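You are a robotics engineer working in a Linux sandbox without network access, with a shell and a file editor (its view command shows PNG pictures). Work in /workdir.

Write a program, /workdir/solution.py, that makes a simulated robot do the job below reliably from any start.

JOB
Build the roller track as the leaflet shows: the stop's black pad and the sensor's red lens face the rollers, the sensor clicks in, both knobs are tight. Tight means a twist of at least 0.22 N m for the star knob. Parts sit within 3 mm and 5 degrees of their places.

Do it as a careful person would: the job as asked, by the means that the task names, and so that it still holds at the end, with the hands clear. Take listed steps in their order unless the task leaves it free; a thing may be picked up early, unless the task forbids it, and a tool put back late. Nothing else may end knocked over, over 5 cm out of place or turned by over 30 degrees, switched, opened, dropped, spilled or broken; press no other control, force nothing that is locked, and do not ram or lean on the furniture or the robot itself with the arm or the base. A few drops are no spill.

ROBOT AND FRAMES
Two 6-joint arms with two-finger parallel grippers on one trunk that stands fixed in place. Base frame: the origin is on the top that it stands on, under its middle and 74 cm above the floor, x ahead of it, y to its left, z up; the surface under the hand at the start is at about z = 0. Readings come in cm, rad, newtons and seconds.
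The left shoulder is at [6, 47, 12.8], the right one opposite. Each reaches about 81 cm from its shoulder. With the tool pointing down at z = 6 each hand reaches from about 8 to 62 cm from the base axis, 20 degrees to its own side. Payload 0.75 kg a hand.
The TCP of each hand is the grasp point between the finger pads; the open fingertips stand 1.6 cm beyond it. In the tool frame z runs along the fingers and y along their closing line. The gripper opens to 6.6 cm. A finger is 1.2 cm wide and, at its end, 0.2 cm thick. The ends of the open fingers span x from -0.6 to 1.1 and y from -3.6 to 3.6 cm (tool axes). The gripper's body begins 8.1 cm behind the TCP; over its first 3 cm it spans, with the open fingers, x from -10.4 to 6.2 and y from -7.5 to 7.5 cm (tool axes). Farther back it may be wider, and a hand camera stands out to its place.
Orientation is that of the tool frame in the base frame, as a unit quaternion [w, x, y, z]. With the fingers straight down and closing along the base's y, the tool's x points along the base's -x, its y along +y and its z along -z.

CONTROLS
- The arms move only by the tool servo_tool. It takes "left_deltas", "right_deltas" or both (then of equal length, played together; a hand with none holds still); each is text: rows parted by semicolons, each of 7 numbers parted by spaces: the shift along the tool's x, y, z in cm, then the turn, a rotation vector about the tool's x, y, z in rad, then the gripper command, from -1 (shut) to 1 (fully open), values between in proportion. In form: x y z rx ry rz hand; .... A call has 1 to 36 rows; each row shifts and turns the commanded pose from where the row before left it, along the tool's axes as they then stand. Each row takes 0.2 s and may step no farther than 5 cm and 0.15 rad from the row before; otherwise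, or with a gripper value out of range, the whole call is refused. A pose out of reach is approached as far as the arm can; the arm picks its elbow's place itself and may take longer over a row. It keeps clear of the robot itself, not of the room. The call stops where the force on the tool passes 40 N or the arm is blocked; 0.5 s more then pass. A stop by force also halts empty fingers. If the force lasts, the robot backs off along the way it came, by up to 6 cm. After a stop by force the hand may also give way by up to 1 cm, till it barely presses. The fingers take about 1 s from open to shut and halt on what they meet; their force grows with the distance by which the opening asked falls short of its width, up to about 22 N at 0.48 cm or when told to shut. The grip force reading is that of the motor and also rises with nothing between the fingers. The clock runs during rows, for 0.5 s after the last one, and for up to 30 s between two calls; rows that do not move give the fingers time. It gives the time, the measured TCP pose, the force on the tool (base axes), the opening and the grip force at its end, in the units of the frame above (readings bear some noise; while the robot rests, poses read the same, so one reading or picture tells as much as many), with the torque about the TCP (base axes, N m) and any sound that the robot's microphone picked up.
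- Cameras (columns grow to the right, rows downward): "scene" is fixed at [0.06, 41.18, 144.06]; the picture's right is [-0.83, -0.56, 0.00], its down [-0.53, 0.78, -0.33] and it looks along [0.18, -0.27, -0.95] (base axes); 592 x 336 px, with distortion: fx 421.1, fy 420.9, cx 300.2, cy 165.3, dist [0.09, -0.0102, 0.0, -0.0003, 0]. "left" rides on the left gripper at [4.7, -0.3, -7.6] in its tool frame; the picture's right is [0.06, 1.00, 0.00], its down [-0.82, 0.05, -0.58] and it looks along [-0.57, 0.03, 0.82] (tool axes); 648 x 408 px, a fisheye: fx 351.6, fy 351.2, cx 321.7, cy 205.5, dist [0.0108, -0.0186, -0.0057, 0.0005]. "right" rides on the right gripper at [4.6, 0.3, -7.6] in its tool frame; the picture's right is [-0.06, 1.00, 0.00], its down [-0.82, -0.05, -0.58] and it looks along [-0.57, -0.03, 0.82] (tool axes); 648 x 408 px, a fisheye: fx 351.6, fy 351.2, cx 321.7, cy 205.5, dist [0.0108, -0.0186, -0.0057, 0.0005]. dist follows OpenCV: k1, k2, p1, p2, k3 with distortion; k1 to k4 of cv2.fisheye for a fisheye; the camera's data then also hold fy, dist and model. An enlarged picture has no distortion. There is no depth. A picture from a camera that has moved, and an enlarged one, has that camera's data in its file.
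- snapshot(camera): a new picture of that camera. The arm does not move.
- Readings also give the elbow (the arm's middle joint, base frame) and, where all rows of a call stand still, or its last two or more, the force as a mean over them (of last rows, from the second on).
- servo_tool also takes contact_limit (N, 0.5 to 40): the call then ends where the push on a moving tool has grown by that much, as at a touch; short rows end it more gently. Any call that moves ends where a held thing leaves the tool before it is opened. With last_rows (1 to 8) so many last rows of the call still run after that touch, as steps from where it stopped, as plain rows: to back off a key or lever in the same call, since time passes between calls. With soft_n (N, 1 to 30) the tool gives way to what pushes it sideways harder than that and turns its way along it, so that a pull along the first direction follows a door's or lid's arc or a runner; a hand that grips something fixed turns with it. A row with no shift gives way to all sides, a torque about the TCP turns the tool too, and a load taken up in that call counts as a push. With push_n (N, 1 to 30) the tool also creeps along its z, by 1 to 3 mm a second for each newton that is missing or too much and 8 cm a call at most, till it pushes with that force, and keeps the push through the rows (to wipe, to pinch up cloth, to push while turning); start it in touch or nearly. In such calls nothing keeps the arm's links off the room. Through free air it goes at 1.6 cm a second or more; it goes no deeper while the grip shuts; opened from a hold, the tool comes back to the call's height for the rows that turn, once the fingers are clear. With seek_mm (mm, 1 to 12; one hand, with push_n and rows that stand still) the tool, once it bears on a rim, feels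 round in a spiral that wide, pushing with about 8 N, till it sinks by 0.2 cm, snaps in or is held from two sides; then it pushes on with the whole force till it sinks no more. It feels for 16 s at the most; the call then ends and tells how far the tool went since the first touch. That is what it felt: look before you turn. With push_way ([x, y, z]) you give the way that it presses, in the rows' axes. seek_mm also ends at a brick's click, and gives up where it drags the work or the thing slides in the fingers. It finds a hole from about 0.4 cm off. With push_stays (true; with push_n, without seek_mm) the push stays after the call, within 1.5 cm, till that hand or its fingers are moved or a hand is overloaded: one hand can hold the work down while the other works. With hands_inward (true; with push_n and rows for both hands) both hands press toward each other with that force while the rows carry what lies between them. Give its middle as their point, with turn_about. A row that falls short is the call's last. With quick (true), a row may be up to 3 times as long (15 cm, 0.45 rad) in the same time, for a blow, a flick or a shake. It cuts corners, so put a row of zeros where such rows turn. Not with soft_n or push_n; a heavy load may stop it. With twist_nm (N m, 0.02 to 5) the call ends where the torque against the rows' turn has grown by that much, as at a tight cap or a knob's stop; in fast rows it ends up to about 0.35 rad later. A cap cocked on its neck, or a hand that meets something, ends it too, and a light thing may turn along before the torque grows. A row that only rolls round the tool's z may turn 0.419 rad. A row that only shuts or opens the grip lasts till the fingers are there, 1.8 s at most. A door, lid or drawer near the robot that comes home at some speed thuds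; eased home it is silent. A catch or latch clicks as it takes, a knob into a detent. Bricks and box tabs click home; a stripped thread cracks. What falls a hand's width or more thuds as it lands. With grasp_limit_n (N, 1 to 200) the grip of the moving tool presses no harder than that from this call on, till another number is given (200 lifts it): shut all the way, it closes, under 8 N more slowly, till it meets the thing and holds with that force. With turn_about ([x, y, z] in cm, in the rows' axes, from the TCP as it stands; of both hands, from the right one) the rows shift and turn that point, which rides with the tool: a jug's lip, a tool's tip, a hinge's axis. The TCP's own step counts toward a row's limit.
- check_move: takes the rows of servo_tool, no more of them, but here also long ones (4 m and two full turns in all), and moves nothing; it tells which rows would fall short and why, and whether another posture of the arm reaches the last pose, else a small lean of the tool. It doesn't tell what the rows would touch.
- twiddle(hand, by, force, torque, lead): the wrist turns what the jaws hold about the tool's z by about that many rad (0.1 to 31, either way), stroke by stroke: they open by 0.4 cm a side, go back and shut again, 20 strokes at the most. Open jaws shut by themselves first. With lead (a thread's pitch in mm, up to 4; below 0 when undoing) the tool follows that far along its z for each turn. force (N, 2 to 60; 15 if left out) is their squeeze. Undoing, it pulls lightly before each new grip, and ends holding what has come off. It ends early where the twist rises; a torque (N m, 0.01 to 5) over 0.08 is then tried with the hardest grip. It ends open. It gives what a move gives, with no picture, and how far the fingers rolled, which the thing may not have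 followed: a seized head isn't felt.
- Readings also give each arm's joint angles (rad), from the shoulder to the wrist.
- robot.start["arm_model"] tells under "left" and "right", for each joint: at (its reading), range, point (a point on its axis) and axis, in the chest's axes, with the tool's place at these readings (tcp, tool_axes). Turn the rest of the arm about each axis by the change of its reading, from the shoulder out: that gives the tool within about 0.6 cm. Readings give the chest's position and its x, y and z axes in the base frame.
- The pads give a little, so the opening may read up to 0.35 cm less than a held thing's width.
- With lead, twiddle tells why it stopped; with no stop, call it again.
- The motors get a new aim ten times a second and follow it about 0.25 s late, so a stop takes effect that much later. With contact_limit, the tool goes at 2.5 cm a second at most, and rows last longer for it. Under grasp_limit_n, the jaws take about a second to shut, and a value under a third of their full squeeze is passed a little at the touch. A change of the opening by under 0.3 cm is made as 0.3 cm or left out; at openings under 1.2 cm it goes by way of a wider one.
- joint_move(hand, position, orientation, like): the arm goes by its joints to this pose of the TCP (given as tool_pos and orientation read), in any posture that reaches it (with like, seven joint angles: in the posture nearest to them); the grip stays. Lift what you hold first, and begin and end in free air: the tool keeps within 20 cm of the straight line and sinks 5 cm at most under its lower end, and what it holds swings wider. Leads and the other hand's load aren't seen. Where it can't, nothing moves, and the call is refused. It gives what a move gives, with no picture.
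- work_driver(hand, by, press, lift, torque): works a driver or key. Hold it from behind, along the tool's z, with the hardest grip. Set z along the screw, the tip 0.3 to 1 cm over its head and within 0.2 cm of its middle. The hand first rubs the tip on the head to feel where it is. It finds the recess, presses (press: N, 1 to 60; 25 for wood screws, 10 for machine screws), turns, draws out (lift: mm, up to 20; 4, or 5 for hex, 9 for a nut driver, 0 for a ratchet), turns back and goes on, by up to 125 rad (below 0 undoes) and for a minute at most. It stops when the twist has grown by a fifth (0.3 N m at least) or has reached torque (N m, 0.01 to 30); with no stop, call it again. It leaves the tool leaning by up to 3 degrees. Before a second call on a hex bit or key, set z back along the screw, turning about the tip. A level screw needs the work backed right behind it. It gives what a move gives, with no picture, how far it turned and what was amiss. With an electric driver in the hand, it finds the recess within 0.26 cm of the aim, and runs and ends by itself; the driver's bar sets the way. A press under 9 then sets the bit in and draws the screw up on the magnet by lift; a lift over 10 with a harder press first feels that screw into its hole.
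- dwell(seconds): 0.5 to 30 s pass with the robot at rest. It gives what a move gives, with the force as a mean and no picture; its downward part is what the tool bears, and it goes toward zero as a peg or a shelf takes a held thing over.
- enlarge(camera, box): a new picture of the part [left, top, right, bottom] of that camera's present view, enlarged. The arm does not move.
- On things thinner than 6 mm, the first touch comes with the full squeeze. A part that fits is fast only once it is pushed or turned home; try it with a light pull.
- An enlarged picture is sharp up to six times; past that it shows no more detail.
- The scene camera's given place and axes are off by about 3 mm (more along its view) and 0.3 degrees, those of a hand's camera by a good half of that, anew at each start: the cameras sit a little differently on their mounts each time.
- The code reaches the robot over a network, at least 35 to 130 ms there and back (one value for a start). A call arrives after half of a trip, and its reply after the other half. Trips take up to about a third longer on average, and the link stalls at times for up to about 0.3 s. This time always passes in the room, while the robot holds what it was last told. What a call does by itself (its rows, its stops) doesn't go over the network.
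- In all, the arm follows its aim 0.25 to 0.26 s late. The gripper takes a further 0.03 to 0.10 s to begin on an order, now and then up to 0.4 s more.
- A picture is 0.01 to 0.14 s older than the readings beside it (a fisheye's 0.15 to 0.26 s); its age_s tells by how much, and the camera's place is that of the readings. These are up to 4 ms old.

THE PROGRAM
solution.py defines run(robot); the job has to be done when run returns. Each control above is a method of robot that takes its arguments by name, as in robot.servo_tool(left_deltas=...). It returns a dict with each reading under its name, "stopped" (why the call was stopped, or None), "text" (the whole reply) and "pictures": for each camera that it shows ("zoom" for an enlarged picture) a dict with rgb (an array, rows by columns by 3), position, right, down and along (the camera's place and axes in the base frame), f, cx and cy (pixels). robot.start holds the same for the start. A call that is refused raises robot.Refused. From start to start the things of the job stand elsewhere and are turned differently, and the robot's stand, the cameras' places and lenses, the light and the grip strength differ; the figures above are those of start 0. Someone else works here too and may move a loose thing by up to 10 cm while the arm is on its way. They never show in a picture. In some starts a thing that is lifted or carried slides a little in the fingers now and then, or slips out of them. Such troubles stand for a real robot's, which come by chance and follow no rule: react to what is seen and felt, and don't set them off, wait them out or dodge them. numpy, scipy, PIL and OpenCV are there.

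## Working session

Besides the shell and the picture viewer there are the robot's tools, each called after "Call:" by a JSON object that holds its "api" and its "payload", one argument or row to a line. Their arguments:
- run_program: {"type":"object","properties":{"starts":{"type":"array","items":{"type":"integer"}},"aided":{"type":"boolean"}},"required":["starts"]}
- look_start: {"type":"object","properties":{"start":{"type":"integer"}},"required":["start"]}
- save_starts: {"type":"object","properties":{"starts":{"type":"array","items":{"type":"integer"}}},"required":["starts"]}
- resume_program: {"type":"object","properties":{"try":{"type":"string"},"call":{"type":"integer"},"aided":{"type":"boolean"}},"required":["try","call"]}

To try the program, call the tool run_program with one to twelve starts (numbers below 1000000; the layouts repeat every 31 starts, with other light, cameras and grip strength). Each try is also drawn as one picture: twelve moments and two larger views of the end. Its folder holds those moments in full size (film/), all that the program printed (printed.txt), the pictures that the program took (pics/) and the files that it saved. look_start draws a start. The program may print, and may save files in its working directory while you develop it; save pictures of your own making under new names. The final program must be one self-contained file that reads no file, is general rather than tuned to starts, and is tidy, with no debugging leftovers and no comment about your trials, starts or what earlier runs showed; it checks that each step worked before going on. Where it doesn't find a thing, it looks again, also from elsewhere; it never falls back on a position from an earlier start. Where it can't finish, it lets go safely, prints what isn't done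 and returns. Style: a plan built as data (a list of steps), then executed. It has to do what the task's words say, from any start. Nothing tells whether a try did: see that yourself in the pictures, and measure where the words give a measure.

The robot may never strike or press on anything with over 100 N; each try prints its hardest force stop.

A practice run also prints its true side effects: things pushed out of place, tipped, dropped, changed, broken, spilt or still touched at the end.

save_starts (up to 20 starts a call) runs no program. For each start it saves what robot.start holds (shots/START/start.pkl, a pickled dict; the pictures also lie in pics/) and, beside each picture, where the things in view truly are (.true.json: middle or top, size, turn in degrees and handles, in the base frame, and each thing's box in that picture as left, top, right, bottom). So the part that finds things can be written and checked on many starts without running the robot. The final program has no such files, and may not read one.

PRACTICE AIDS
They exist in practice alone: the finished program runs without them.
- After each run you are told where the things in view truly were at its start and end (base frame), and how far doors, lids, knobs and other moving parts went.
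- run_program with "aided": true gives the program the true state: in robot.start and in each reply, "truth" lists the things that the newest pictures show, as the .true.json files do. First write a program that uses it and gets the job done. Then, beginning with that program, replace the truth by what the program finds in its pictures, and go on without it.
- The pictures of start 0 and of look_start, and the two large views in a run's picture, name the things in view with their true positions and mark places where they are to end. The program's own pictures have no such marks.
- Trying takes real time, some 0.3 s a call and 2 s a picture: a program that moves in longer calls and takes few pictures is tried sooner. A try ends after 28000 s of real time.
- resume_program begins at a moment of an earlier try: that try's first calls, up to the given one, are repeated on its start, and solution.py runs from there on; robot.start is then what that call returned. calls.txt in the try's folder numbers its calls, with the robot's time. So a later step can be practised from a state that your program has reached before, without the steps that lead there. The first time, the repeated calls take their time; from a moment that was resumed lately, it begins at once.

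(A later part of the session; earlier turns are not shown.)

```bash
cd /workdir && cat src/e_arm.py src/g_planner.py
```

```text
# --------------------------------------------------------------------------------------
# The arms
# --------------------------------------------------------------------------------------

SIDES = {"left": 1, "right": -1}
LOWEST = np.array([-1.2, -0.6, 0.3, -2.0, 0.3, -2.9])       # the joints' range that is used
HIGHEST = np.array([1.75, 1.19, 2.75, 2.0, 2.12, 2.9])
STRETCH = 60.25                                             # from the shoulder to the wrist, at most
BEND = np.r_[np.full(3, 0.06), np.full(3, 0.12 * DEG)]      # what the joints' offsets leave unexplained
STIFFNESS = 100.0 * np.array([80, 330, 200, 33, 100, 8])    # of the joints, in N cm for each rad
DOWN = np.diag([-1.0, 1.0, -1.0])


def shoulder(side):
    return np.array([6, 47 * side, 12.8])


def links(side, q):
    """The poses of the upper arm, the forearm and the tool."""
    upper = pose(shoulder(side), rot_z(-side * q[0]) @ rot_y(q[1]))
    fore = upper @ pose((6, 0, 30), rot_y(q[2]))
    return upper, fore, fore @ pose((0, 0, 30), rot_z(-side * q[3]) @ rot_y(q[4]) @ rot_z(-side * q[5])) @ pose((0, 0, 20))


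def forward(side, q):
    return links(side, q)[2]


def jacobian(side, q):
    T = forward(side, q)
    return np.array([difference(T, forward(side, q + d)) * 1e4 for d in np.eye(6) * 1e-4]).T


def wrist(side, T):
    """Where the wrist is, seen from the shoulder, for one or many poses of the tool."""
    return T[..., :3, 3] - 20 * T[..., :3, 2] - shoulder(side)


def joints(side, T):
    """The joint angles for one or many poses of the tool; out of reach, the elbow is straight."""
    w, upper, kink = wrist(side, T), np.hypot(6, 30), np.arctan2(6, 30)
    bend = np.arccos(np.clip(((w ** 2).sum(-1) - upper ** 2 - 900) / (60 * upper), -1, 1))
    swing = np.arctan2(w[..., 1], w[..., 0])
    lean = (np.arctan2(np.hypot(w[..., 0], w[..., 1]), w[..., 2])
            - np.arctan2(30 * np.sin(bend), upper + 30 * np.cos(bend)) - kink)
    (s, c), (sp, cp) = ((np.sin(a), np.cos(a)) for a in (swing, lean + bend + kink))
    M = np.stack([c * cp, s * cp, -sp, -s, c, 0 * c, c * sp, s * sp, cp], -1).reshape(T.shape[:-2] + (3, 3)) @ T[..., :3, :3]
    return np.stack([-side * swing, lean, bend + kink, -side * np.arctan2(M[..., 1, 2], M[..., 0, 2]),
                     np.arccos(np.clip(M[..., 2, 2], -1, 1)), -side * np.arctan2(M[..., 2, 1], -M[..., 2, 0])], -1)


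def text(rows):
    return ";".join(" ".join(f"{value:.5f}" for value in row) for row in rows)


class Arm:
    """An arm with its hand and camera. Poses and joint angles are true ones unless called read."""

    found = True

    def __init__(self, name, belief, call, start):
        self.name, self.side, self.belief, self.call = name, SIDES[name], belief, call
        self.offsets, self.bend = np.zeros(6), np.zeros(6)
        self.offset_span = belief.add(self.correct_offsets, np.array([1.8, 0.9, 0.9, 3.2, 3.2, 3.2]) * DEG)
        self.bend_span = belief.add(self.correct_bend, BEND)
        # A joint comes to rest short of its command by its sag, and by its friction in the way it moved.
        self.sag = np.array([0.04, -0.57, 0.2, 0.07, -0.15, -0.22]) * DEG
        self.friction = np.array([0.3, 0.83, 0.25, 0.17, 0.15, 0.37]) * DEG
        self.read, self.held, self.opening = None, None, WIDE
        self.update(start)
        self.aim, self.aim_known = self.read, False
        self.camera = Camera(belief, name, start["pictures"][name], self)

    def correct_offsets(self, step):
        self.offsets = self.offsets + step

    def correct_bend(self, step):
        self.bend = self.bend + step

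    def update(self, reply):
        """Takes in new readings."""
        q = np.delete(reply[self.name + "_joint angles"], 2)
        miss = np.array(reply[self.name + "_tool_pos"]) - forward(self.side, q)[:3, 3]
        q += np.linalg.pinv(forward(self.side, q)[:3, :3] @ jacobian(self.side, q)[:3], 0.05) @ miss
        if self.read is not None:
            keep = np.exp(-np.linalg.norm(q - self.read) / 1.5)
            self.belief.fade(self.bend_span, keep, np.diag((1 - keep ** 2) * BEND ** 2))
            self.bend = self.bend * keep
        self.read, self.gap = q, reply[self.name + "_finger_gap"]
        self.force, self.torque = (np.array(reply[self.name + key]) for key in ("_wrist_force", "_ft_torque"))

    def hold(self, thing, place, spread):
        thing.put(place, spread, self)
        self.held = thing

    # What follows from the readings

    @property
    def q(self):
        return self.read + self.offsets

    @property
    def pose(self):
        return forward(self.side, self.q) @ nudge(self.bend)

    def slopes(self):
        return jacobian(self.side, self.q) @ self.belief.rows(self.offset_span) + self.belief.rows(self.bend_span)

    def joints(self, tools):
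        return joints(self.side, tools @ inverse(nudge(self.bend)))

    def bodies(self):
        upper, fore, tool = links(self.side, self.q)
        return ([(LINK, upper), (LINK, upper @ pose((5, 0, 0))), (LINK, fore), (HAND, tool)]
                + [(shape, tool @ T) for shape, T in fingers(self.gap)])

    def balls(self, tools):
        """The middles of balls that cover the elbow and the forearm, for many poses of the tool."""
        q = self.joints(tools)
        out = np.c_[np.cos(q[:, 0]), -self.side * np.sin(q[:, 0]), np.zeros(len(q))]
        s, c = np.sin(q[:, 1:2]), np.cos(q[:, 1:2])
        back, elbow = ((29 * s + x * c) * out + (29 * c - x * s) * UP for x in (0, 6))
        forearm = [elbow + share * (wrist(self.side, tools) - elbow) for share in (0, 0.2, 0.4, 0.6, 0.8)]
        return shoulder(self.side) + np.stack([back] + forearm, 1)

    def strain(self, tools):
        """How awkward poses of the tool are; infinite where the arm does not get there."""
        q, stretch = self.joints(tools), np.linalg.norm(wrist(self.side, tools), axis=-1)
        read, tilt = q - self.offsets, np.arccos(np.clip(-tools[..., 2, 2], -1, 1))
        cost = ((tilt / 0.35) ** 2 + (np.maximum(stretch - 56.5, 0) / 2) ** 2 + (q[..., 3] / 0.7) ** 2
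                + (np.maximum(np.abs(read[..., 5]) - 2.2, 0) / 0.4) ** 2 + (np.maximum(read[..., 4] - 1.9, 0) / 0.15) ** 2
                + (np.minimum(q[..., 1], 0) / 0.2) ** 2 + (np.minimum(read[..., 4] - 0.7, 0) / 0.15) ** 2)
        return np.where((read > LOWEST).all(-1) & (read < HIGHEST).all(-1) & (stretch < STRETCH), cost, np.inf)

    def within_reach(self, tool, stretch=STRETCH - 0.2):
        """The pose, drawn level toward the shoulder as far as the arm needs it."""
        w = wrist(self.side, tool)
        excess = np.hypot(*w[:2]) - np.sqrt(max(stretch ** 2 - w[2] ** 2, 100))
        return shifted(tool, -max(excess, 0) * unit(w * [1, 1, 0]))

    # Moving

    def servo(self, rows, **options):
        reply = self.call("servo_tool", **{self.name + "_deltas": text(rows)}, **options)
        reply["cut short"] = reply["stopped"] or "out of reach" in reply["text"] and "out of reach"
        if reply["cut short"] or "push_n" in options:
            # After a stop, or a motion that the robot steered by itself, the command can only be guessed.
            self.aim, self.aim_known = self.read + self.sag, False
        return reply

    def command(self, aims, **options):
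        """Commands the read joint angles, one row for each set."""
        tools = [forward(self.side, q) for q in [self.aim] + aims]
        reply = self.servo([np.r_[difference(A, B), self.grip] for A, B in zip(tools, tools[1:])], **options)
        if not reply["cut short"]:
            self.aim = aims[-1]
        return reply

    def feel_for_hole(self, force, width):
        """Pushes straight down and feels round in a spiral so many mm wide."""
        way = (-self.pose[2, :3]).round(4).tolist()
        self.servo([np.r_[np.zeros(6), self.grip]] * 2, push_n=force, push_way=way, seek_mm=width)

    def bear_down(self, force):
        """Adds about so much to the fingertips' push, allowing for the joints' give so that it goes straight down."""
        push = -force * self.pose[2, :3]
        give = jacobian(self.side, self.read).T @ np.r_[push, np.cross((0, 0, TIP), push)] / STIFFNESS
        return self.command([self.aim + share * give for share in (0.5, 1, 1)])

    def take_aim(self):
        """Gives the arm its present pose as a command, so that what it aims at is known again."""
        tool = forward(self.side, self.read)
        self.aim, self.aim_known = self.read, True
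        self.call("joint_move", hand=self.name, position=tool[:3, 3].tolist(), like=np.insert(self.read, 2, 0).tolist(),
                  orientation=np.roll(Rotation.from_matrix(tool[:3, :3]).as_quat(), 1).tolist())

    @property
    def grip(self):
        return 2 * self.opening / WIDE - 1

    def set_opening(self, opening):
        if opening != self.opening:
            self.opening = opening
            self.servo([np.r_[np.zeros(6), self.grip]] * 2)

    def follow(self, path, free=True, **options):
        """Moves through joint angles, with the commands ahead of them by each joint's lag.

        In free air, what the joints then lack refines their lags, and a stop is a setback.
        """
        slack, last, way, run, aims = self.aim - self.read, self.read, np.zeros(6), np.zeros(6), []
        for q in np.array(path) - self.offsets:
            step = q - last
            run, way = np.where(step * way > 0, run, 0) + np.abs(step), np.where(step != 0, np.sign(step), way)
            slack = slack + np.minimum(np.abs(step) / (0.04 * DEG), 1) * (self.sag + way * self.friction - slack)
            aims.append(q + slack)
            last = q
        reply = self.command(aims, **options)
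        DEV.moved(self, last, way, run, free, reply)  #D
        if self.held and self.gap < 0.5:
            raise Setback(f"the {self.held.kind.name} has slipped out")
        if free and reply["cut short"]:
            raise Setback(f"the {self.name} arm was stopped: {reply['cut short']}")
        if free and self.aim_known:
            lack = np.clip(last - self.read, -0.6 * DEG, 0.6 * DEG) * (run > 0.1 * DEG)
            self.sag = self.sag + 0.45 * lack
            self.friction = np.maximum(self.friction + 0.12 * way * lack, 0)
        return reply

    def leg(self, start, goal):
        """Joint angles from one pose to another: along a straight line if that is short, else by the joints."""
        way, a, b = difference(start, goal), self.joints(start), self.joints(goal)
        shares = np.linspace(0, 1, int(np.abs((b - a) * (40, 40, 30, 15, 15, 10)).max()) + 5)
        if np.linalg.norm(way[:3]) < 20 and np.abs(b - a)[3:].max() < 0.6:
            return self.joints(np.array([start @ nudge(way * share) for share in shares]))
        return a + np.outer(shares, b - a)

    def swing(self, legs):
        """Moves along the legs, gently off and on in each."""
        path = []
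        for leg in legs:
            tools = [forward(self.side, q) for q in leg]
            steps = np.array([difference(A, B) for A, B in zip(tools, tools[1:])]).reshape(-1, 2, 3)
            gone = np.r_[0, np.cumsum((np.linalg.norm(steps, axis=2) / (3.2, 0.11)).max(axis=1) + 1e-6)]
            pieces = int(1.5 * gone[-1] / 32) + 1
            for k in range(pieces):
                marks = gone[-1] * (k + eased(int(1.5 * gone[-1] / pieces) + 3)) / pieces
                if len(path) + len(marks) > 36:
                    self.follow(path)
                    path = []
                path += list(np.array([np.interp(marks, gone, angles) for angles in leg.T]).T)
        self.follow(path)

    def line(self, tool, step=0.8, free=True):
        """Moves straight, by about `step` a row."""
        start = self.pose
        way = difference(start, tool)
        count = min(int(max(np.linalg.norm(way[:3]) / step, np.linalg.norm(way[3:]) / 0.04)) + 2, 36)
        return self.follow([self.joints(start @ nudge(way * share)) for share in eased(count)], free)

    def roll(self, angle, step=0.14, **options):
        """Turns the hand about its axis, and returns how far it got; whatever push there is stays."""
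        start, angles = self.q, np.linspace(0, angle, int(abs(angle) / step) + 2)[1:]
        self.follow(start - np.outer(angles, np.eye(6)[5] * self.side), free=False, **options)
        return self.side * (start - self.q)[5]

    def settle(self, tool, points, tolerance, tries=6):
        """Corrects the pose till the points, given in the tool's axes, are where they belong."""
        def miss(T):
            return np.linalg.norm((apply(T, points) - apply(tool, points)) * (1, 1, 0.4), axis=1).max()

        choices = np.array(list(itertools.product((0, 1), repeat=6)))[1:]
        for _ in range(tries):
            if miss(self.pose) < tolerance:
                break
            lack = self.joints(tool) - self.q
            targets = self.q + choices * lack
            merits = [miss(forward(self.side, q) @ nudge(self.bend)) for q in targets] + 0.012 * choices.sum(1)
            target = targets[merits.argmin()]
            self.follow(list(np.linspace(self.q, target, int(np.abs(target - self.q).sum() / 0.08) + 2)[1:]) + [target])
        DEV.log("settled %.2f" % miss(self.pose))  #D


def eased(count):
    shares = np.arange(1, count + 1) / count
    return shares ** 2 * (3 - 2 * shares)


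# --------------------------------------------------------------------------------------
# Choosing the hand, the grasp, and where to set a part down if it has to be taken anew
# --------------------------------------------------------------------------------------

SLACK = 1.5         # how much wider than a part the fingers open around it
REGRASP = 9.0       # the cost of setting a part down and taking it again


class Transfer:
    """One carry of a part: by which arm, in which grasp, and to which pose (None for its seat)."""

    def __init__(self, arm, grasp, spot):
        self.arm, self.grasp, self.spot = arm, grasp, spot


def free_places(bodies, apart):
    """Points on the bench, so far apart, that have room around them."""
    places, chosen = box(np.arange(11, 62, 1.0), np.arange(-48, 49, 1.0), (0.6,)), []
    room = distance(places, bodies)
    while room.max() > 3.2:
        chosen.append(places[room.argmax()] * (1, 1, 0))
        room[np.linalg.norm(places - chosen[-1], axis=1) < apart] = 0
    return chosen


def free_spots(cell, thing):
    """Poses in which the thing could rest on the bench, and a cost for how cramped each is."""
    kind, others = thing.kind, cell.obstacles([thing])[1:] + [(BENCH_FRONT, pose())]
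    chosen = free_places(others, 4 if kind.shape.radius < 5 else 2)
    yaws = (0,) if kind is KNOB else range(0, 360, 20 if kind is SENSOR else 15)
    turned = np.array([flat(0, 0, yaw * DEG) @ rest for yaw in yaws for rest in kind.rests[:kind.steady]])
    spots = np.array([shifted(turned, place) for place in chosen]).reshape(-1, 4, 4)
    room = distance(apply(spots, kind.skin[:16 if kind.shape.radius < 5 else 50]), others, 5).min(axis=1)
    return spots[room > 1.5], 6 / room[room > 1.5]


def plan_transfer(cell, thing, seat):
    """The first carry of the cheapest chain of carries that brings the thing to its seat, if there is one."""
    kind, holder = thing.kind, thing.base if thing.base in cell.arms else None
    goals = np.array([cell.frame.pose @ seat.pose @ twin for twin in kind.twins])
    options = [(arm, grasp) for arm in cell.arms for grasp in kind.grasps]
    if holder:
        options.append((holder, Grasp(inverse(thing.local), holder.gap, 0)))

    def cheapest(spots, cramped, most):
        places = np.concatenate([[thing.pose], goals, spots])
        is_goal = (np.arange(len(places)) > 0) & (np.arange(len(places)) <= len(goals))
        lifts = np.where(is_goal, seat.gates[0] + 0.7, 2.5)[:, None] * UP
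        costs = np.array([np.maximum(*(arm.strain(shifted(places @ grasp.pose, by)) for by in (0, lifts))) + grasp.cost
                          for arm, grasp in options]).T
        for k, (arm, grasp) in enumerate(options):
            costs[is_goal, k] += np.where(-(goals @ grasp.pose)[:, 2, 2] < np.cos(seat.lean), np.inf, 0)
        if holder:
            costs[0] = np.inf
            costs[0, -1] = 0
        stay = np.r_[np.inf, np.full(len(goals), np.inf), REGRASP + cramped]
        unchecked = np.isfinite(costs)
        unchecked[0] &= not holder
        while True:
            values = [np.where(is_goal, 0, np.inf)]
            onward = [(costs + values[0][:, None]).min(axis=0)]
            for _ in range(2 if len(spots) else 0):
                values.append(np.where(is_goal, 0, stay + (costs + onward[-1]).min(axis=1)))
                onward.append((costs + values[-1][:, None]).min(axis=0))
            if not (costs[0] + onward[-1]).min() < most:
                return None
            chain, at = [], 0
            while not is_goal[at]:
                k = (costs[at] + onward.pop()).argmin()
                chain += [(at, k), ((costs[:, k] + values.pop()).argmin(), k)]
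                at = chain[-1][0]
            for k in {k for at, k in chain if unchecked[at, k]}:
                (arm, grasp), index = options[k], np.flatnonzero(unchecked[:, k])
                for back in (0, 2.5):
                    tools = places[index] @ grasp.pose @ pose((0, 0, -back))
                    clear = cell.clearance(arm, tools, grasp.width + SLACK, [thing], loaded=False, far=6.5) > 0.08
                    costs[index[~clear], k], index = np.inf, index[clear]
                unchecked[:, k] = False
            if all(np.isfinite(costs[link]) for link in chain):
                at, k = chain[1]
                DEV.log("plan", kind.name, [(options[k][0].name, int(k), "%.0f" % costs[at, k], places[at][:2, 3].round().tolist()) for at, k in chain])  #D
                return Transfer(*options[k], None if is_goal[at] else places[at])

    return cheapest(np.zeros((0, 4, 4)), np.zeros(0), REGRASP) or cheapest(*free_spots(cell, thing), np.inf)


def way_down(cell, arm):
    """A pose of the tool, leaning as it does now, that has what it holds just over a free part of the bench."""
    thing, others = arm.held, cell.obstacles()[1:] + [(BENCH_FRONT, pose())]
    points = np.vstack([apply(thing.local, thing.kind.shape.corners), hand_balls(arm.gap + SLACK)[0]])
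    level = shifted(arm.pose, -thing.centre)
    level = raised(level, 0.15 - apply(level, points)[:, 2].min())
    tools = np.array([flat(*place[:2], yaw * DEG) @ level for place in free_places(others, 3) for yaw in range(0, 360, 30)])
    room = distance(apply(tools @ thing.local, thing.kind.skin[:30]), others, 5).min(axis=1)
    costs = np.where(room > 1, arm.strain(tools) + 20 / np.maximum(room, 1), np.inf)
    for k in np.argsort(costs)[:min(np.isfinite(costs).sum(), 300)]:
        if cell.clearance(arm, [raised(tools[k], 1.2)], arm.gap + SLACK)[0] > 0.08:
            return tools[k]
    raise Setback(f"there is no place to set down the {thing.kind.name}")
```

```bash
cd /workdir && cat src/f_cell.py
```

```text
# --------------------------------------------------------------------------------------
# The work cell: looking, finding things, and getting about
# --------------------------------------------------------------------------------------

KIT = [FRAME, CRADLE, CRADLE, *[BRAKE] * 2, *[STEEL] * 4, LEAFLET, BENCH, GUIDE, GUIDE, STOP, SENSOR, KNOB, KNOB]
ANYWHERE = (6, -72), (76, 72)
STRETCHES = {FRAME: ((10, -28), (52, 28)), LEAFLET: ((50, -30), (85, 30)), BENCH: ((62, -95), (100, -50))}
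SHAKE = np.diag(np.r_[np.full(3, 0.02), np.full(3, 0.04 * DEG)] ** 2)      # of a camera, from picture to picture
SIGHT = rot_y(-22 * DEG) @ UP       # a line of sight of the hand's camera that the fingers leave free


class Cell:
    def __init__(self, robot):
        self.robot, self.belief, self.resting = robot, Belief(), True
        self.arms = [Arm(name, self.belief, self.call, robot.start) for name in SIDES]
        self.scene = Camera(self.belief, "scene", robot.start["pictures"]["scene"])
        self.things = [Thing(self.belief, kind) for kind in KIT]
        self.frame, self.sounds = self.things[0], ""

    def call(self, name, **arguments):
        try:
            reply = getattr(self.robot, name)(**arguments)
        except self.robot.Refused as refusal:
            raise Setback(f"{name} was refused: {refusal}") from refusal
        DEV.called(self, name, arguments, reply)  #D
        if "left_tool_pos" in reply:
            self.resting = name == "dwell"
            self.sounds += "".join(line for line in reply["text"].splitlines() if line.startswith("heard"))
            for arm in self.arms:
                arm.update(reply)
        return reply

    def other(self, arm):
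        return self.arms[1 - self.arms.index(arm)]

    def standing(self, without=()):
        """The things that have been found and are not in a hand."""
        return [t for t in self.things if t.found and t.base not in self.arms and t not in without]

    def missing(self):
        return [t for t in self.things if t.local is None]

    def obstacles(self, without=()):
        return [(TOP, pose()), (TRUNK, pose())] + [t.body for t in self.standing(without)]

    # Looking

    def picture(self, camera, around=None):
        """A new view from the camera; given points in the room, the part around them, enlarged."""
        if not self.resting:
            self.call("dwell", seconds=0.5)
        if around is None:
            return View(self.call("snapshot", camera=camera.name)["pictures"][camera.name])
        size, pixels = camera.lens.size, camera.pixels(camera.lens, around)
        half = np.clip(np.ptp(pixels, axis=0) / 2 + 12, size / 12, size / 2)
        middle = np.clip((pixels.max(0) + pixels.min(0)) / 2, half, size - half)
        corners = [int(value) for value in np.r_[middle - half, middle + half]]
        return View(self.call("enlarge", camera=camera.name, box=corners)["pictures"]["zoom"])

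    def blockers(self, camera, without=(), own_fingers=True):
        """All that may hide something from the camera."""
        bodies = [t.body for t in self.things if t.found and t not in without and t.kind is not BENCH]
        bodies += [(TRUNK, pose())] + [body for arm in self.arms if arm is not camera.base for body in arm.bodies()]
        return bodies + [(shape, camera.pose @ T) for shape, T in camera.riders if own_fingers]

    def in_sight(self, camera, view, points, without=()):
        return camera.shows(view, points) & ~hidden(points, camera.pose[:3, 3], self.blockers(camera, without))

    def fit(self, camera, view, things):
        slopes = np.vstack([node.slopes() for node in [camera] + things])
        spread = slopes @ self.belief.covariance @ slopes.T
        spread[:6, :6] += SHAKE
        others = self.blockers(camera, things, own_fingers=False)
        return Fit(view, camera.pose, [t.body for t in things], spread, others, camera.riders), slopes

    def measure(self, camera, view, things, strays=()):
        """Learns from the things that the view shows. Returns those, and those that are clearly gone.

        `strays` pairs things with how far they may have been moved; that is believed where it fits clearly better.
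        """
        fit, slopes = self.fit(camera, view, things)
        fit.solve()
        for thing, spread in strays:
            k, covariance = things.index(thing), self.belief.covariance.copy()
            thing.loosen(spread)
            wide = self.fit(camera, view, things)[0].solve(8)
            if wide.match[k] > max(fit.match[k] + 0.05, 0.6) and wide.score > fit.score + 3:
                DEV.log("STRAY", thing.kind.name, "%.2f -> %.2f, %.1f -> %.1f" % (fit.match[k], wide.match[k], fit.score, wide.score))  #D
                fit = wide
            else:
                self.belief.covariance = covariance
        DEV.fitted(self, camera, things, fit)  #D
        seen = [t for t, match, shown in zip(things, fit.match, fit.shown) if shown > 5 and match >= 0.5]
        gone = [t for t, match, shown in zip(things, fit.match, fit.shown) if shown > 40 and match < 0.3]
        if 0 < len(seen) < (fit.shown > 5).sum():
            fit, slopes = self.fit(camera, view, seen)
            fit.solve(8)
        if seen:
            self.belief.absorb(fit, slopes)
        return seen, gone

    def sort_out(self, camera, view, thing):
        """Settles which way round a thing lies, and returns the fit of that way."""
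        fits = []
        for mix_up in [pose()] + thing.kind.mix_ups:
            fit, _ = self.fit(camera, view, [thing])
            fit.start[1], fit.root = fit.start[1] @ mix_up, block_diag(np.eye(6), adjoint(inverse(mix_up))) @ fit.root
            fits.append((fit.solve(), mix_up))
        fit, mix_up = max(fits, key=lambda pair: pair[0].score)
        if len(fits) > 1: DEV.log("sort", thing.kind.name, ["%.1f/%.2f" % (f.score, f.match[0]) for f, _ in fits])  #D
        thing.turn(mix_up)
        return fit

    def outline(self, things):
        return np.vstack([apply(t.pose, t.kind.skin) for t in things])

    # Finding

    def bench_colour(self, camera, view):
        points = box(range(8, 70, 3), range(-60, 61, 3), (0,))
        points = points[self.in_sight(camera, view, points)]
        return np.median(view.colours(camera.pixels(view, points)), axis=0) if len(points) else np.full(3, 100.0)

    def roller_sort(self, camera, view, roller):
        """Tells by its brightness which sort a roller is; None if too little of it shows."""
        core = apply(roller.pose, roller.kind.core)
        core = core[self.in_sight(camera, view, core, [roller])]
        if len(core) < 10:
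            return None
        shade = (np.median(view.colours(camera.pixels(view, core))[:, 1]) + 10) / (self.bench_colour(camera, view)[1] + 10)
        DEV.log("shade %.2f" % shade)  #D
        return STEEL if shade > 0.62 else BRAKE

    def candidates(self, camera, view, kind, stretch, tumbled):
        """Yields places where a thing of the kind may be: a base, a pose on it, and the doubt about that."""
        if kind in ROLLERS:
            for cradle, bed in itertools.product([t for t in self.standing() if t.kind is CRADLE], CRADLE_BEDS):
                yield cradle, bed, np.r_[0.08, 0.3, 0.03, 0.003, 0, 0.008]
            if not tumbled:
                return
        rests = [raised(rest, height) for rest in kind.rests for height in (0, 1.5, 3, 4.5)] if tumbled else kind.rests[:1]
        sweep = Sweep(view, camera.pose, *(stretch or STRETCHES.get(kind, ANYWHERE)), self.blockers(camera))
        for merit, place in sweep.best(kind, [flat(0, 0, yaw * DEG) @ rest for rest in rests for yaw in kind.yaws], 4):
            DEV.log("sweep", camera.name, kind.name, "%.2f" % merit, place[:3, 3])  #D
            if merit > (0.2 if not kind.tint else 0.4 if tumbled else 0.5):
                spread = on_bench(0.8, min(40 / kind.shape.radius, 12))
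                yield None, place, spread + np.r_[0, 0, 0.8, 6 * DEG, 6 * DEG, 0] * tumbled

    def seek(self, camera, view, things, stretch=None, eager=False):
        """Looks in a view for things whose places are unknown, and makes sure of each in an enlarged picture.

        An eager look asks for less, and allows for parts that have fallen.
        """
        zoom = None
        for kind in dict.fromkeys(t.kind for t in things):
            wanted = [t for t in things if t.kind is kind and not t.found]
            for base, place, spread in self.candidates(camera, view, kind, stretch, eager and bool(kind.grasps)) if wanted else ():
                thing, others = wanted[0], self.obstacles()
                thing.put(place, spread, base)
                if kind.tint:
                    outline = self.outline([base or thing])
                    shown = self.in_sight(camera, view, outline, [base, thing] + [t for t in self.things if base and t.base is base])
                    if (distance(apply(thing.pose, kind.core), others).min() < -0.5 * eager or shown.mean() < 0.55 - 0.2 * eager
                            or kind in ROLLERS and self.roller_sort(camera, view, thing) is not kind):
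                        thing.lose()
                        continue
                    if not (zoom and camera.shows(zoom, outline, 12).all()):
                        zoom = self.picture(camera, outline)
                fit = self.sort_out(camera, zoom if kind.tint else view, thing)
                if (fit.match[0] > 0.72 - 0.1 * eager and fit.shown[0] > 12 and self.measure(camera, fit.view, [thing])[0]
                        and (not kind.tint or distance(apply(thing.pose, kind.core), others).min() > -0.2)):
                    thing.last = thing.centre if eager and kind.grasps else None
                    wanted.remove(thing)
                    if not wanted:
                        break
                else:
                    DEV.fitted(self, camera, [thing], fit, "no")  #D
                    thing.lose()

    def vantages(self, targets):
        """Yields the scene camera, then the hands' cameras as they look at one target after another on their sides."""
        for arm in self.arms:
            self.park(arm)
        yield self.scene
        for x, y in targets:
            for arm in self.arms:
                self.park(self.other(arm))
                self.view_from(arm, np.array([x, y * arm.side, 0]), 44, pitch=-10)
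                yield arm.camera
        yield self.scene

    def search(self, things, targets=((32, 31), (50, 32), (52, 8), (32, 48), (30, 5))):
        """Looks from one place after another till the things are found; the second time round it asks for less."""
        for eager in (False, True):
            for camera in self.vantages(targets):
                self.seek(camera, self.picture(camera), things, eager=eager)
                if all(t.found for t in things):
                    return
        DEV.log("NOT FOUND", [t.kind.name for t in things if not t.found])  #D

    # Getting about

    def clearance(self, arm, tools, gap, without=(), loaded=True, far=8.5):
        """How much room the arm, the hand and what it holds have at each of the poses."""
        tools, (points, radii) = np.array(tools), hand_balls(gap)
        if arm.held and loaded:
            points = np.vstack([points, apply(arm.held.local, arm.held.kind.skin)])
        radii = np.r_[radii, np.zeros(len(points) - len(radii)), np.full(6, 6.0)]
        bodies = self.obstacles(without) + (self.other(arm).bodies() if loaded else [])
        return (distance(np.hstack([apply(tools, points), arm.balls(tools)]), bodies, far) - radii).min(axis=1)

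    def travel(self, arm, goal):
        """Takes the hand to a pose by the lowest way that keeps clear of everything."""
        if not np.isfinite(arm.strain(goal)):
            raise Setback(f"the {arm.name} hand cannot get there")
        if not arm.aim_known:
            arm.take_aim()
        routes = []
        for height, stretch in ((0, 0), (8, 59), (12, 59), (16, 58), (20, 56), (12, 53), (24, 52), (24, 45), (30, 50)):
            vias = [arm.within_reach(raised(T, max(height - T[2, 3], 0)), stretch) for T in (arm.pose, goal) if height]
            vias = [forward(arm.side, np.clip(arm.joints(T), LOWEST + arm.offsets, HIGHEST + arm.offsets)) for T in vias]
            stations = [arm.pose] + [T @ nudge(arm.bend) for T in vias] + [goal]
            legs = [arm.leg(a, b) for a, b in zip(stations, stations[1:]) if np.abs(a - b).max() > 1e-3 or b is goal]
            tools = np.array([forward(arm.side, q) for q in np.vstack(legs)]) @ nudge(arm.bend)
            room, tips = self.clearance(arm, tools, arm.opening or arm.gap), apply(tools, box((-8, 8), (0,), (0,)))
            gone = np.r_[0, np.cumsum(np.linalg.norm(np.diff(tips, axis=0), axis=2).max(axis=1))]
            needed = np.minimum(np.minimum(room[0] + 0.2 * gone, room[-1] + 0.2 * (gone[-1] - gone)) - 0.15, 2)
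            least = np.minimum(np.minimum(room[0] + 0.02 * gone, room[-1] + 0.02 * (gone[-1] - gone)) - 0.15, 0.5)
            routes.append(((room - least).min() >= 0, (room - needed).min(), legs))
            if routes[-1][1] >= 0:
                break
        passable, _, legs = max(routes, key=lambda route: route[:2])
        DEV.log("travel", arm.name, goal[:3, 3], "routes", np.array([r[1] for r in routes]), "%.2f %.2f" % (room[0], room[-1]))  #D
        if not passable:
            raise Setback(f"the {arm.name} hand has no clear way")
        arm.swing(legs)

    def hover(self, arm, tool, back=0.0, up=0.0):
        """Takes the hand about so far back from a pose and so far above it. Tells whether there was room."""
        for share in (1, 0.8, 1.3, 0.6, 1.7, 0.4, 0.2):
            goal = arm.within_reach(raised(tool @ pose((0, 0, -back * share)), up * share))
            if np.isfinite(arm.strain(goal)) and self.clearance(arm, [goal], arm.opening or arm.gap)[0] > 0.4:
                self.travel(arm, goal)
                return True
        return False

    def view_from(self, arm, target, away, yaw=0, pitch=0):
        """Brings the hand's camera about so far from a point, facing it, and tells whether there was room.

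        Its yaw counts from straight outward.
        """
        outward = np.arctan2(*(target - shoulder(arm.side))[1::-1])
        choices = np.array(list(itertools.product(range(-120, 121, 20), range(-20, 41, 10), (1, 0.8, 1.25))))
        tools = []
        for aside, tilt, scale in choices:
            R = rot_z(outward + aside * DEG) @ rot_y(-tilt * DEG) @ DOWN
            tools.append(pose(target - R @ (away * scale * SIGHT + arm.camera.local[:3, 3]), R))
        costs = 0.2 * arm.strain(np.array(tools)) + (((choices - (yaw, pitch, 1)) / (40, 15, 0.15)) ** 2).sum(1)
        for k in np.argsort(costs)[:min(np.isfinite(costs).sum(), 60)]:
            if self.clearance(arm, [tools[k]], WIDE)[0] > 2:
                self.travel(arm, tools[k])
                return True
        return False

    def park(self, arm):
        """Takes the hand out of the way, with its camera facing the middle of the bench."""
        place = pose((33, 45 * arm.side, 22), rot_z(-arm.side * 92 * DEG) @ rot_y(-10 * DEG) @ DOWN)
        if np.abs(arm.joints(place) - arm.q).max() > 0.15:
            self.travel(arm, place)

    def find_frame(self):
        if not self.frame.found:
            self.search([self.frame], ((30, 0), (26, 6), (34, -6)))
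        if not self.frame.found:
            raise Setback("the frame is not to be seen")

    def survey(self):
        """Finds the frame, learns the arms' errors by looking at it from several sides, and finds the rest."""
        self.find_frame()
        for arm in self.arms:
            for away, yaw, pitch in ((38, 0, -10), (28, 70, 0), (28, -70, 0), (24, 0, 10)):
                self.view_from(arm, self.frame.centre, away, yaw, pitch)
                view = self.picture(arm.camera)
                if yaw > 0:
                    self.sort_out(arm.camera, view, self.frame)
                self.measure(arm.camera, view, [self.frame])
            self.park(arm)
        self.search(self.missing())

    def miss(self, thing):
        """Notes that a thing is no longer where it was."""
        for lost in [t for t in self.things if t.found and t.base is thing and thing is not self.frame] + [thing]:
            lost.last, lost.turned = lost.centre, 0.0
            lost.lose()

    def look_around(self, thing):
        """Looks for a thing near where it was last, from one side after another, till two views agree on it."""
        place, sightings = thing.last, 0
        for arm in sorted(self.arms, key=lambda a: np.linalg.norm(shoulder(a.side) - place)):
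            self.park(self.other(arm))
            arm.set_opening(0 if arm.held else WIDE)
            for away, yaw, pitch in ((32, 0, -10), (26, 70, 10), (26, -70, 10)):
                if self.view_from(arm, thing.centre if thing.found else place * (1, 1, 0), away, yaw, pitch):
                    view = self.picture(arm.camera)
                    if not thing.found:
                        self.seek(arm.camera, view, [thing], (place[:2] - 18, place[:2] + 18), eager=True)
                        sightings = int(thing.found)
                    elif self.in_sight(arm.camera, view, self.outline([thing]), [thing]).mean() > 0.4:
                        sightings += 1
                        if self.sort_out(arm.camera, view, thing).match[0] < 0.6 or not self.measure(arm.camera, view, [thing])[0]:
                            thing.lose()
                        elif sightings > 1:
                            return

    def look_for_lost(self):
        """Looks for what has got lost, or has been glimpsed only once: first near there, then everywhere."""
        for thing in [t for t in self.things if t.last is not None]:
            self.look_around(thing)
            if not thing.found:
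                self.search([thing])
                if thing.found and thing.last is not None:
                    self.look_around(thing)
            thing.last = None
```

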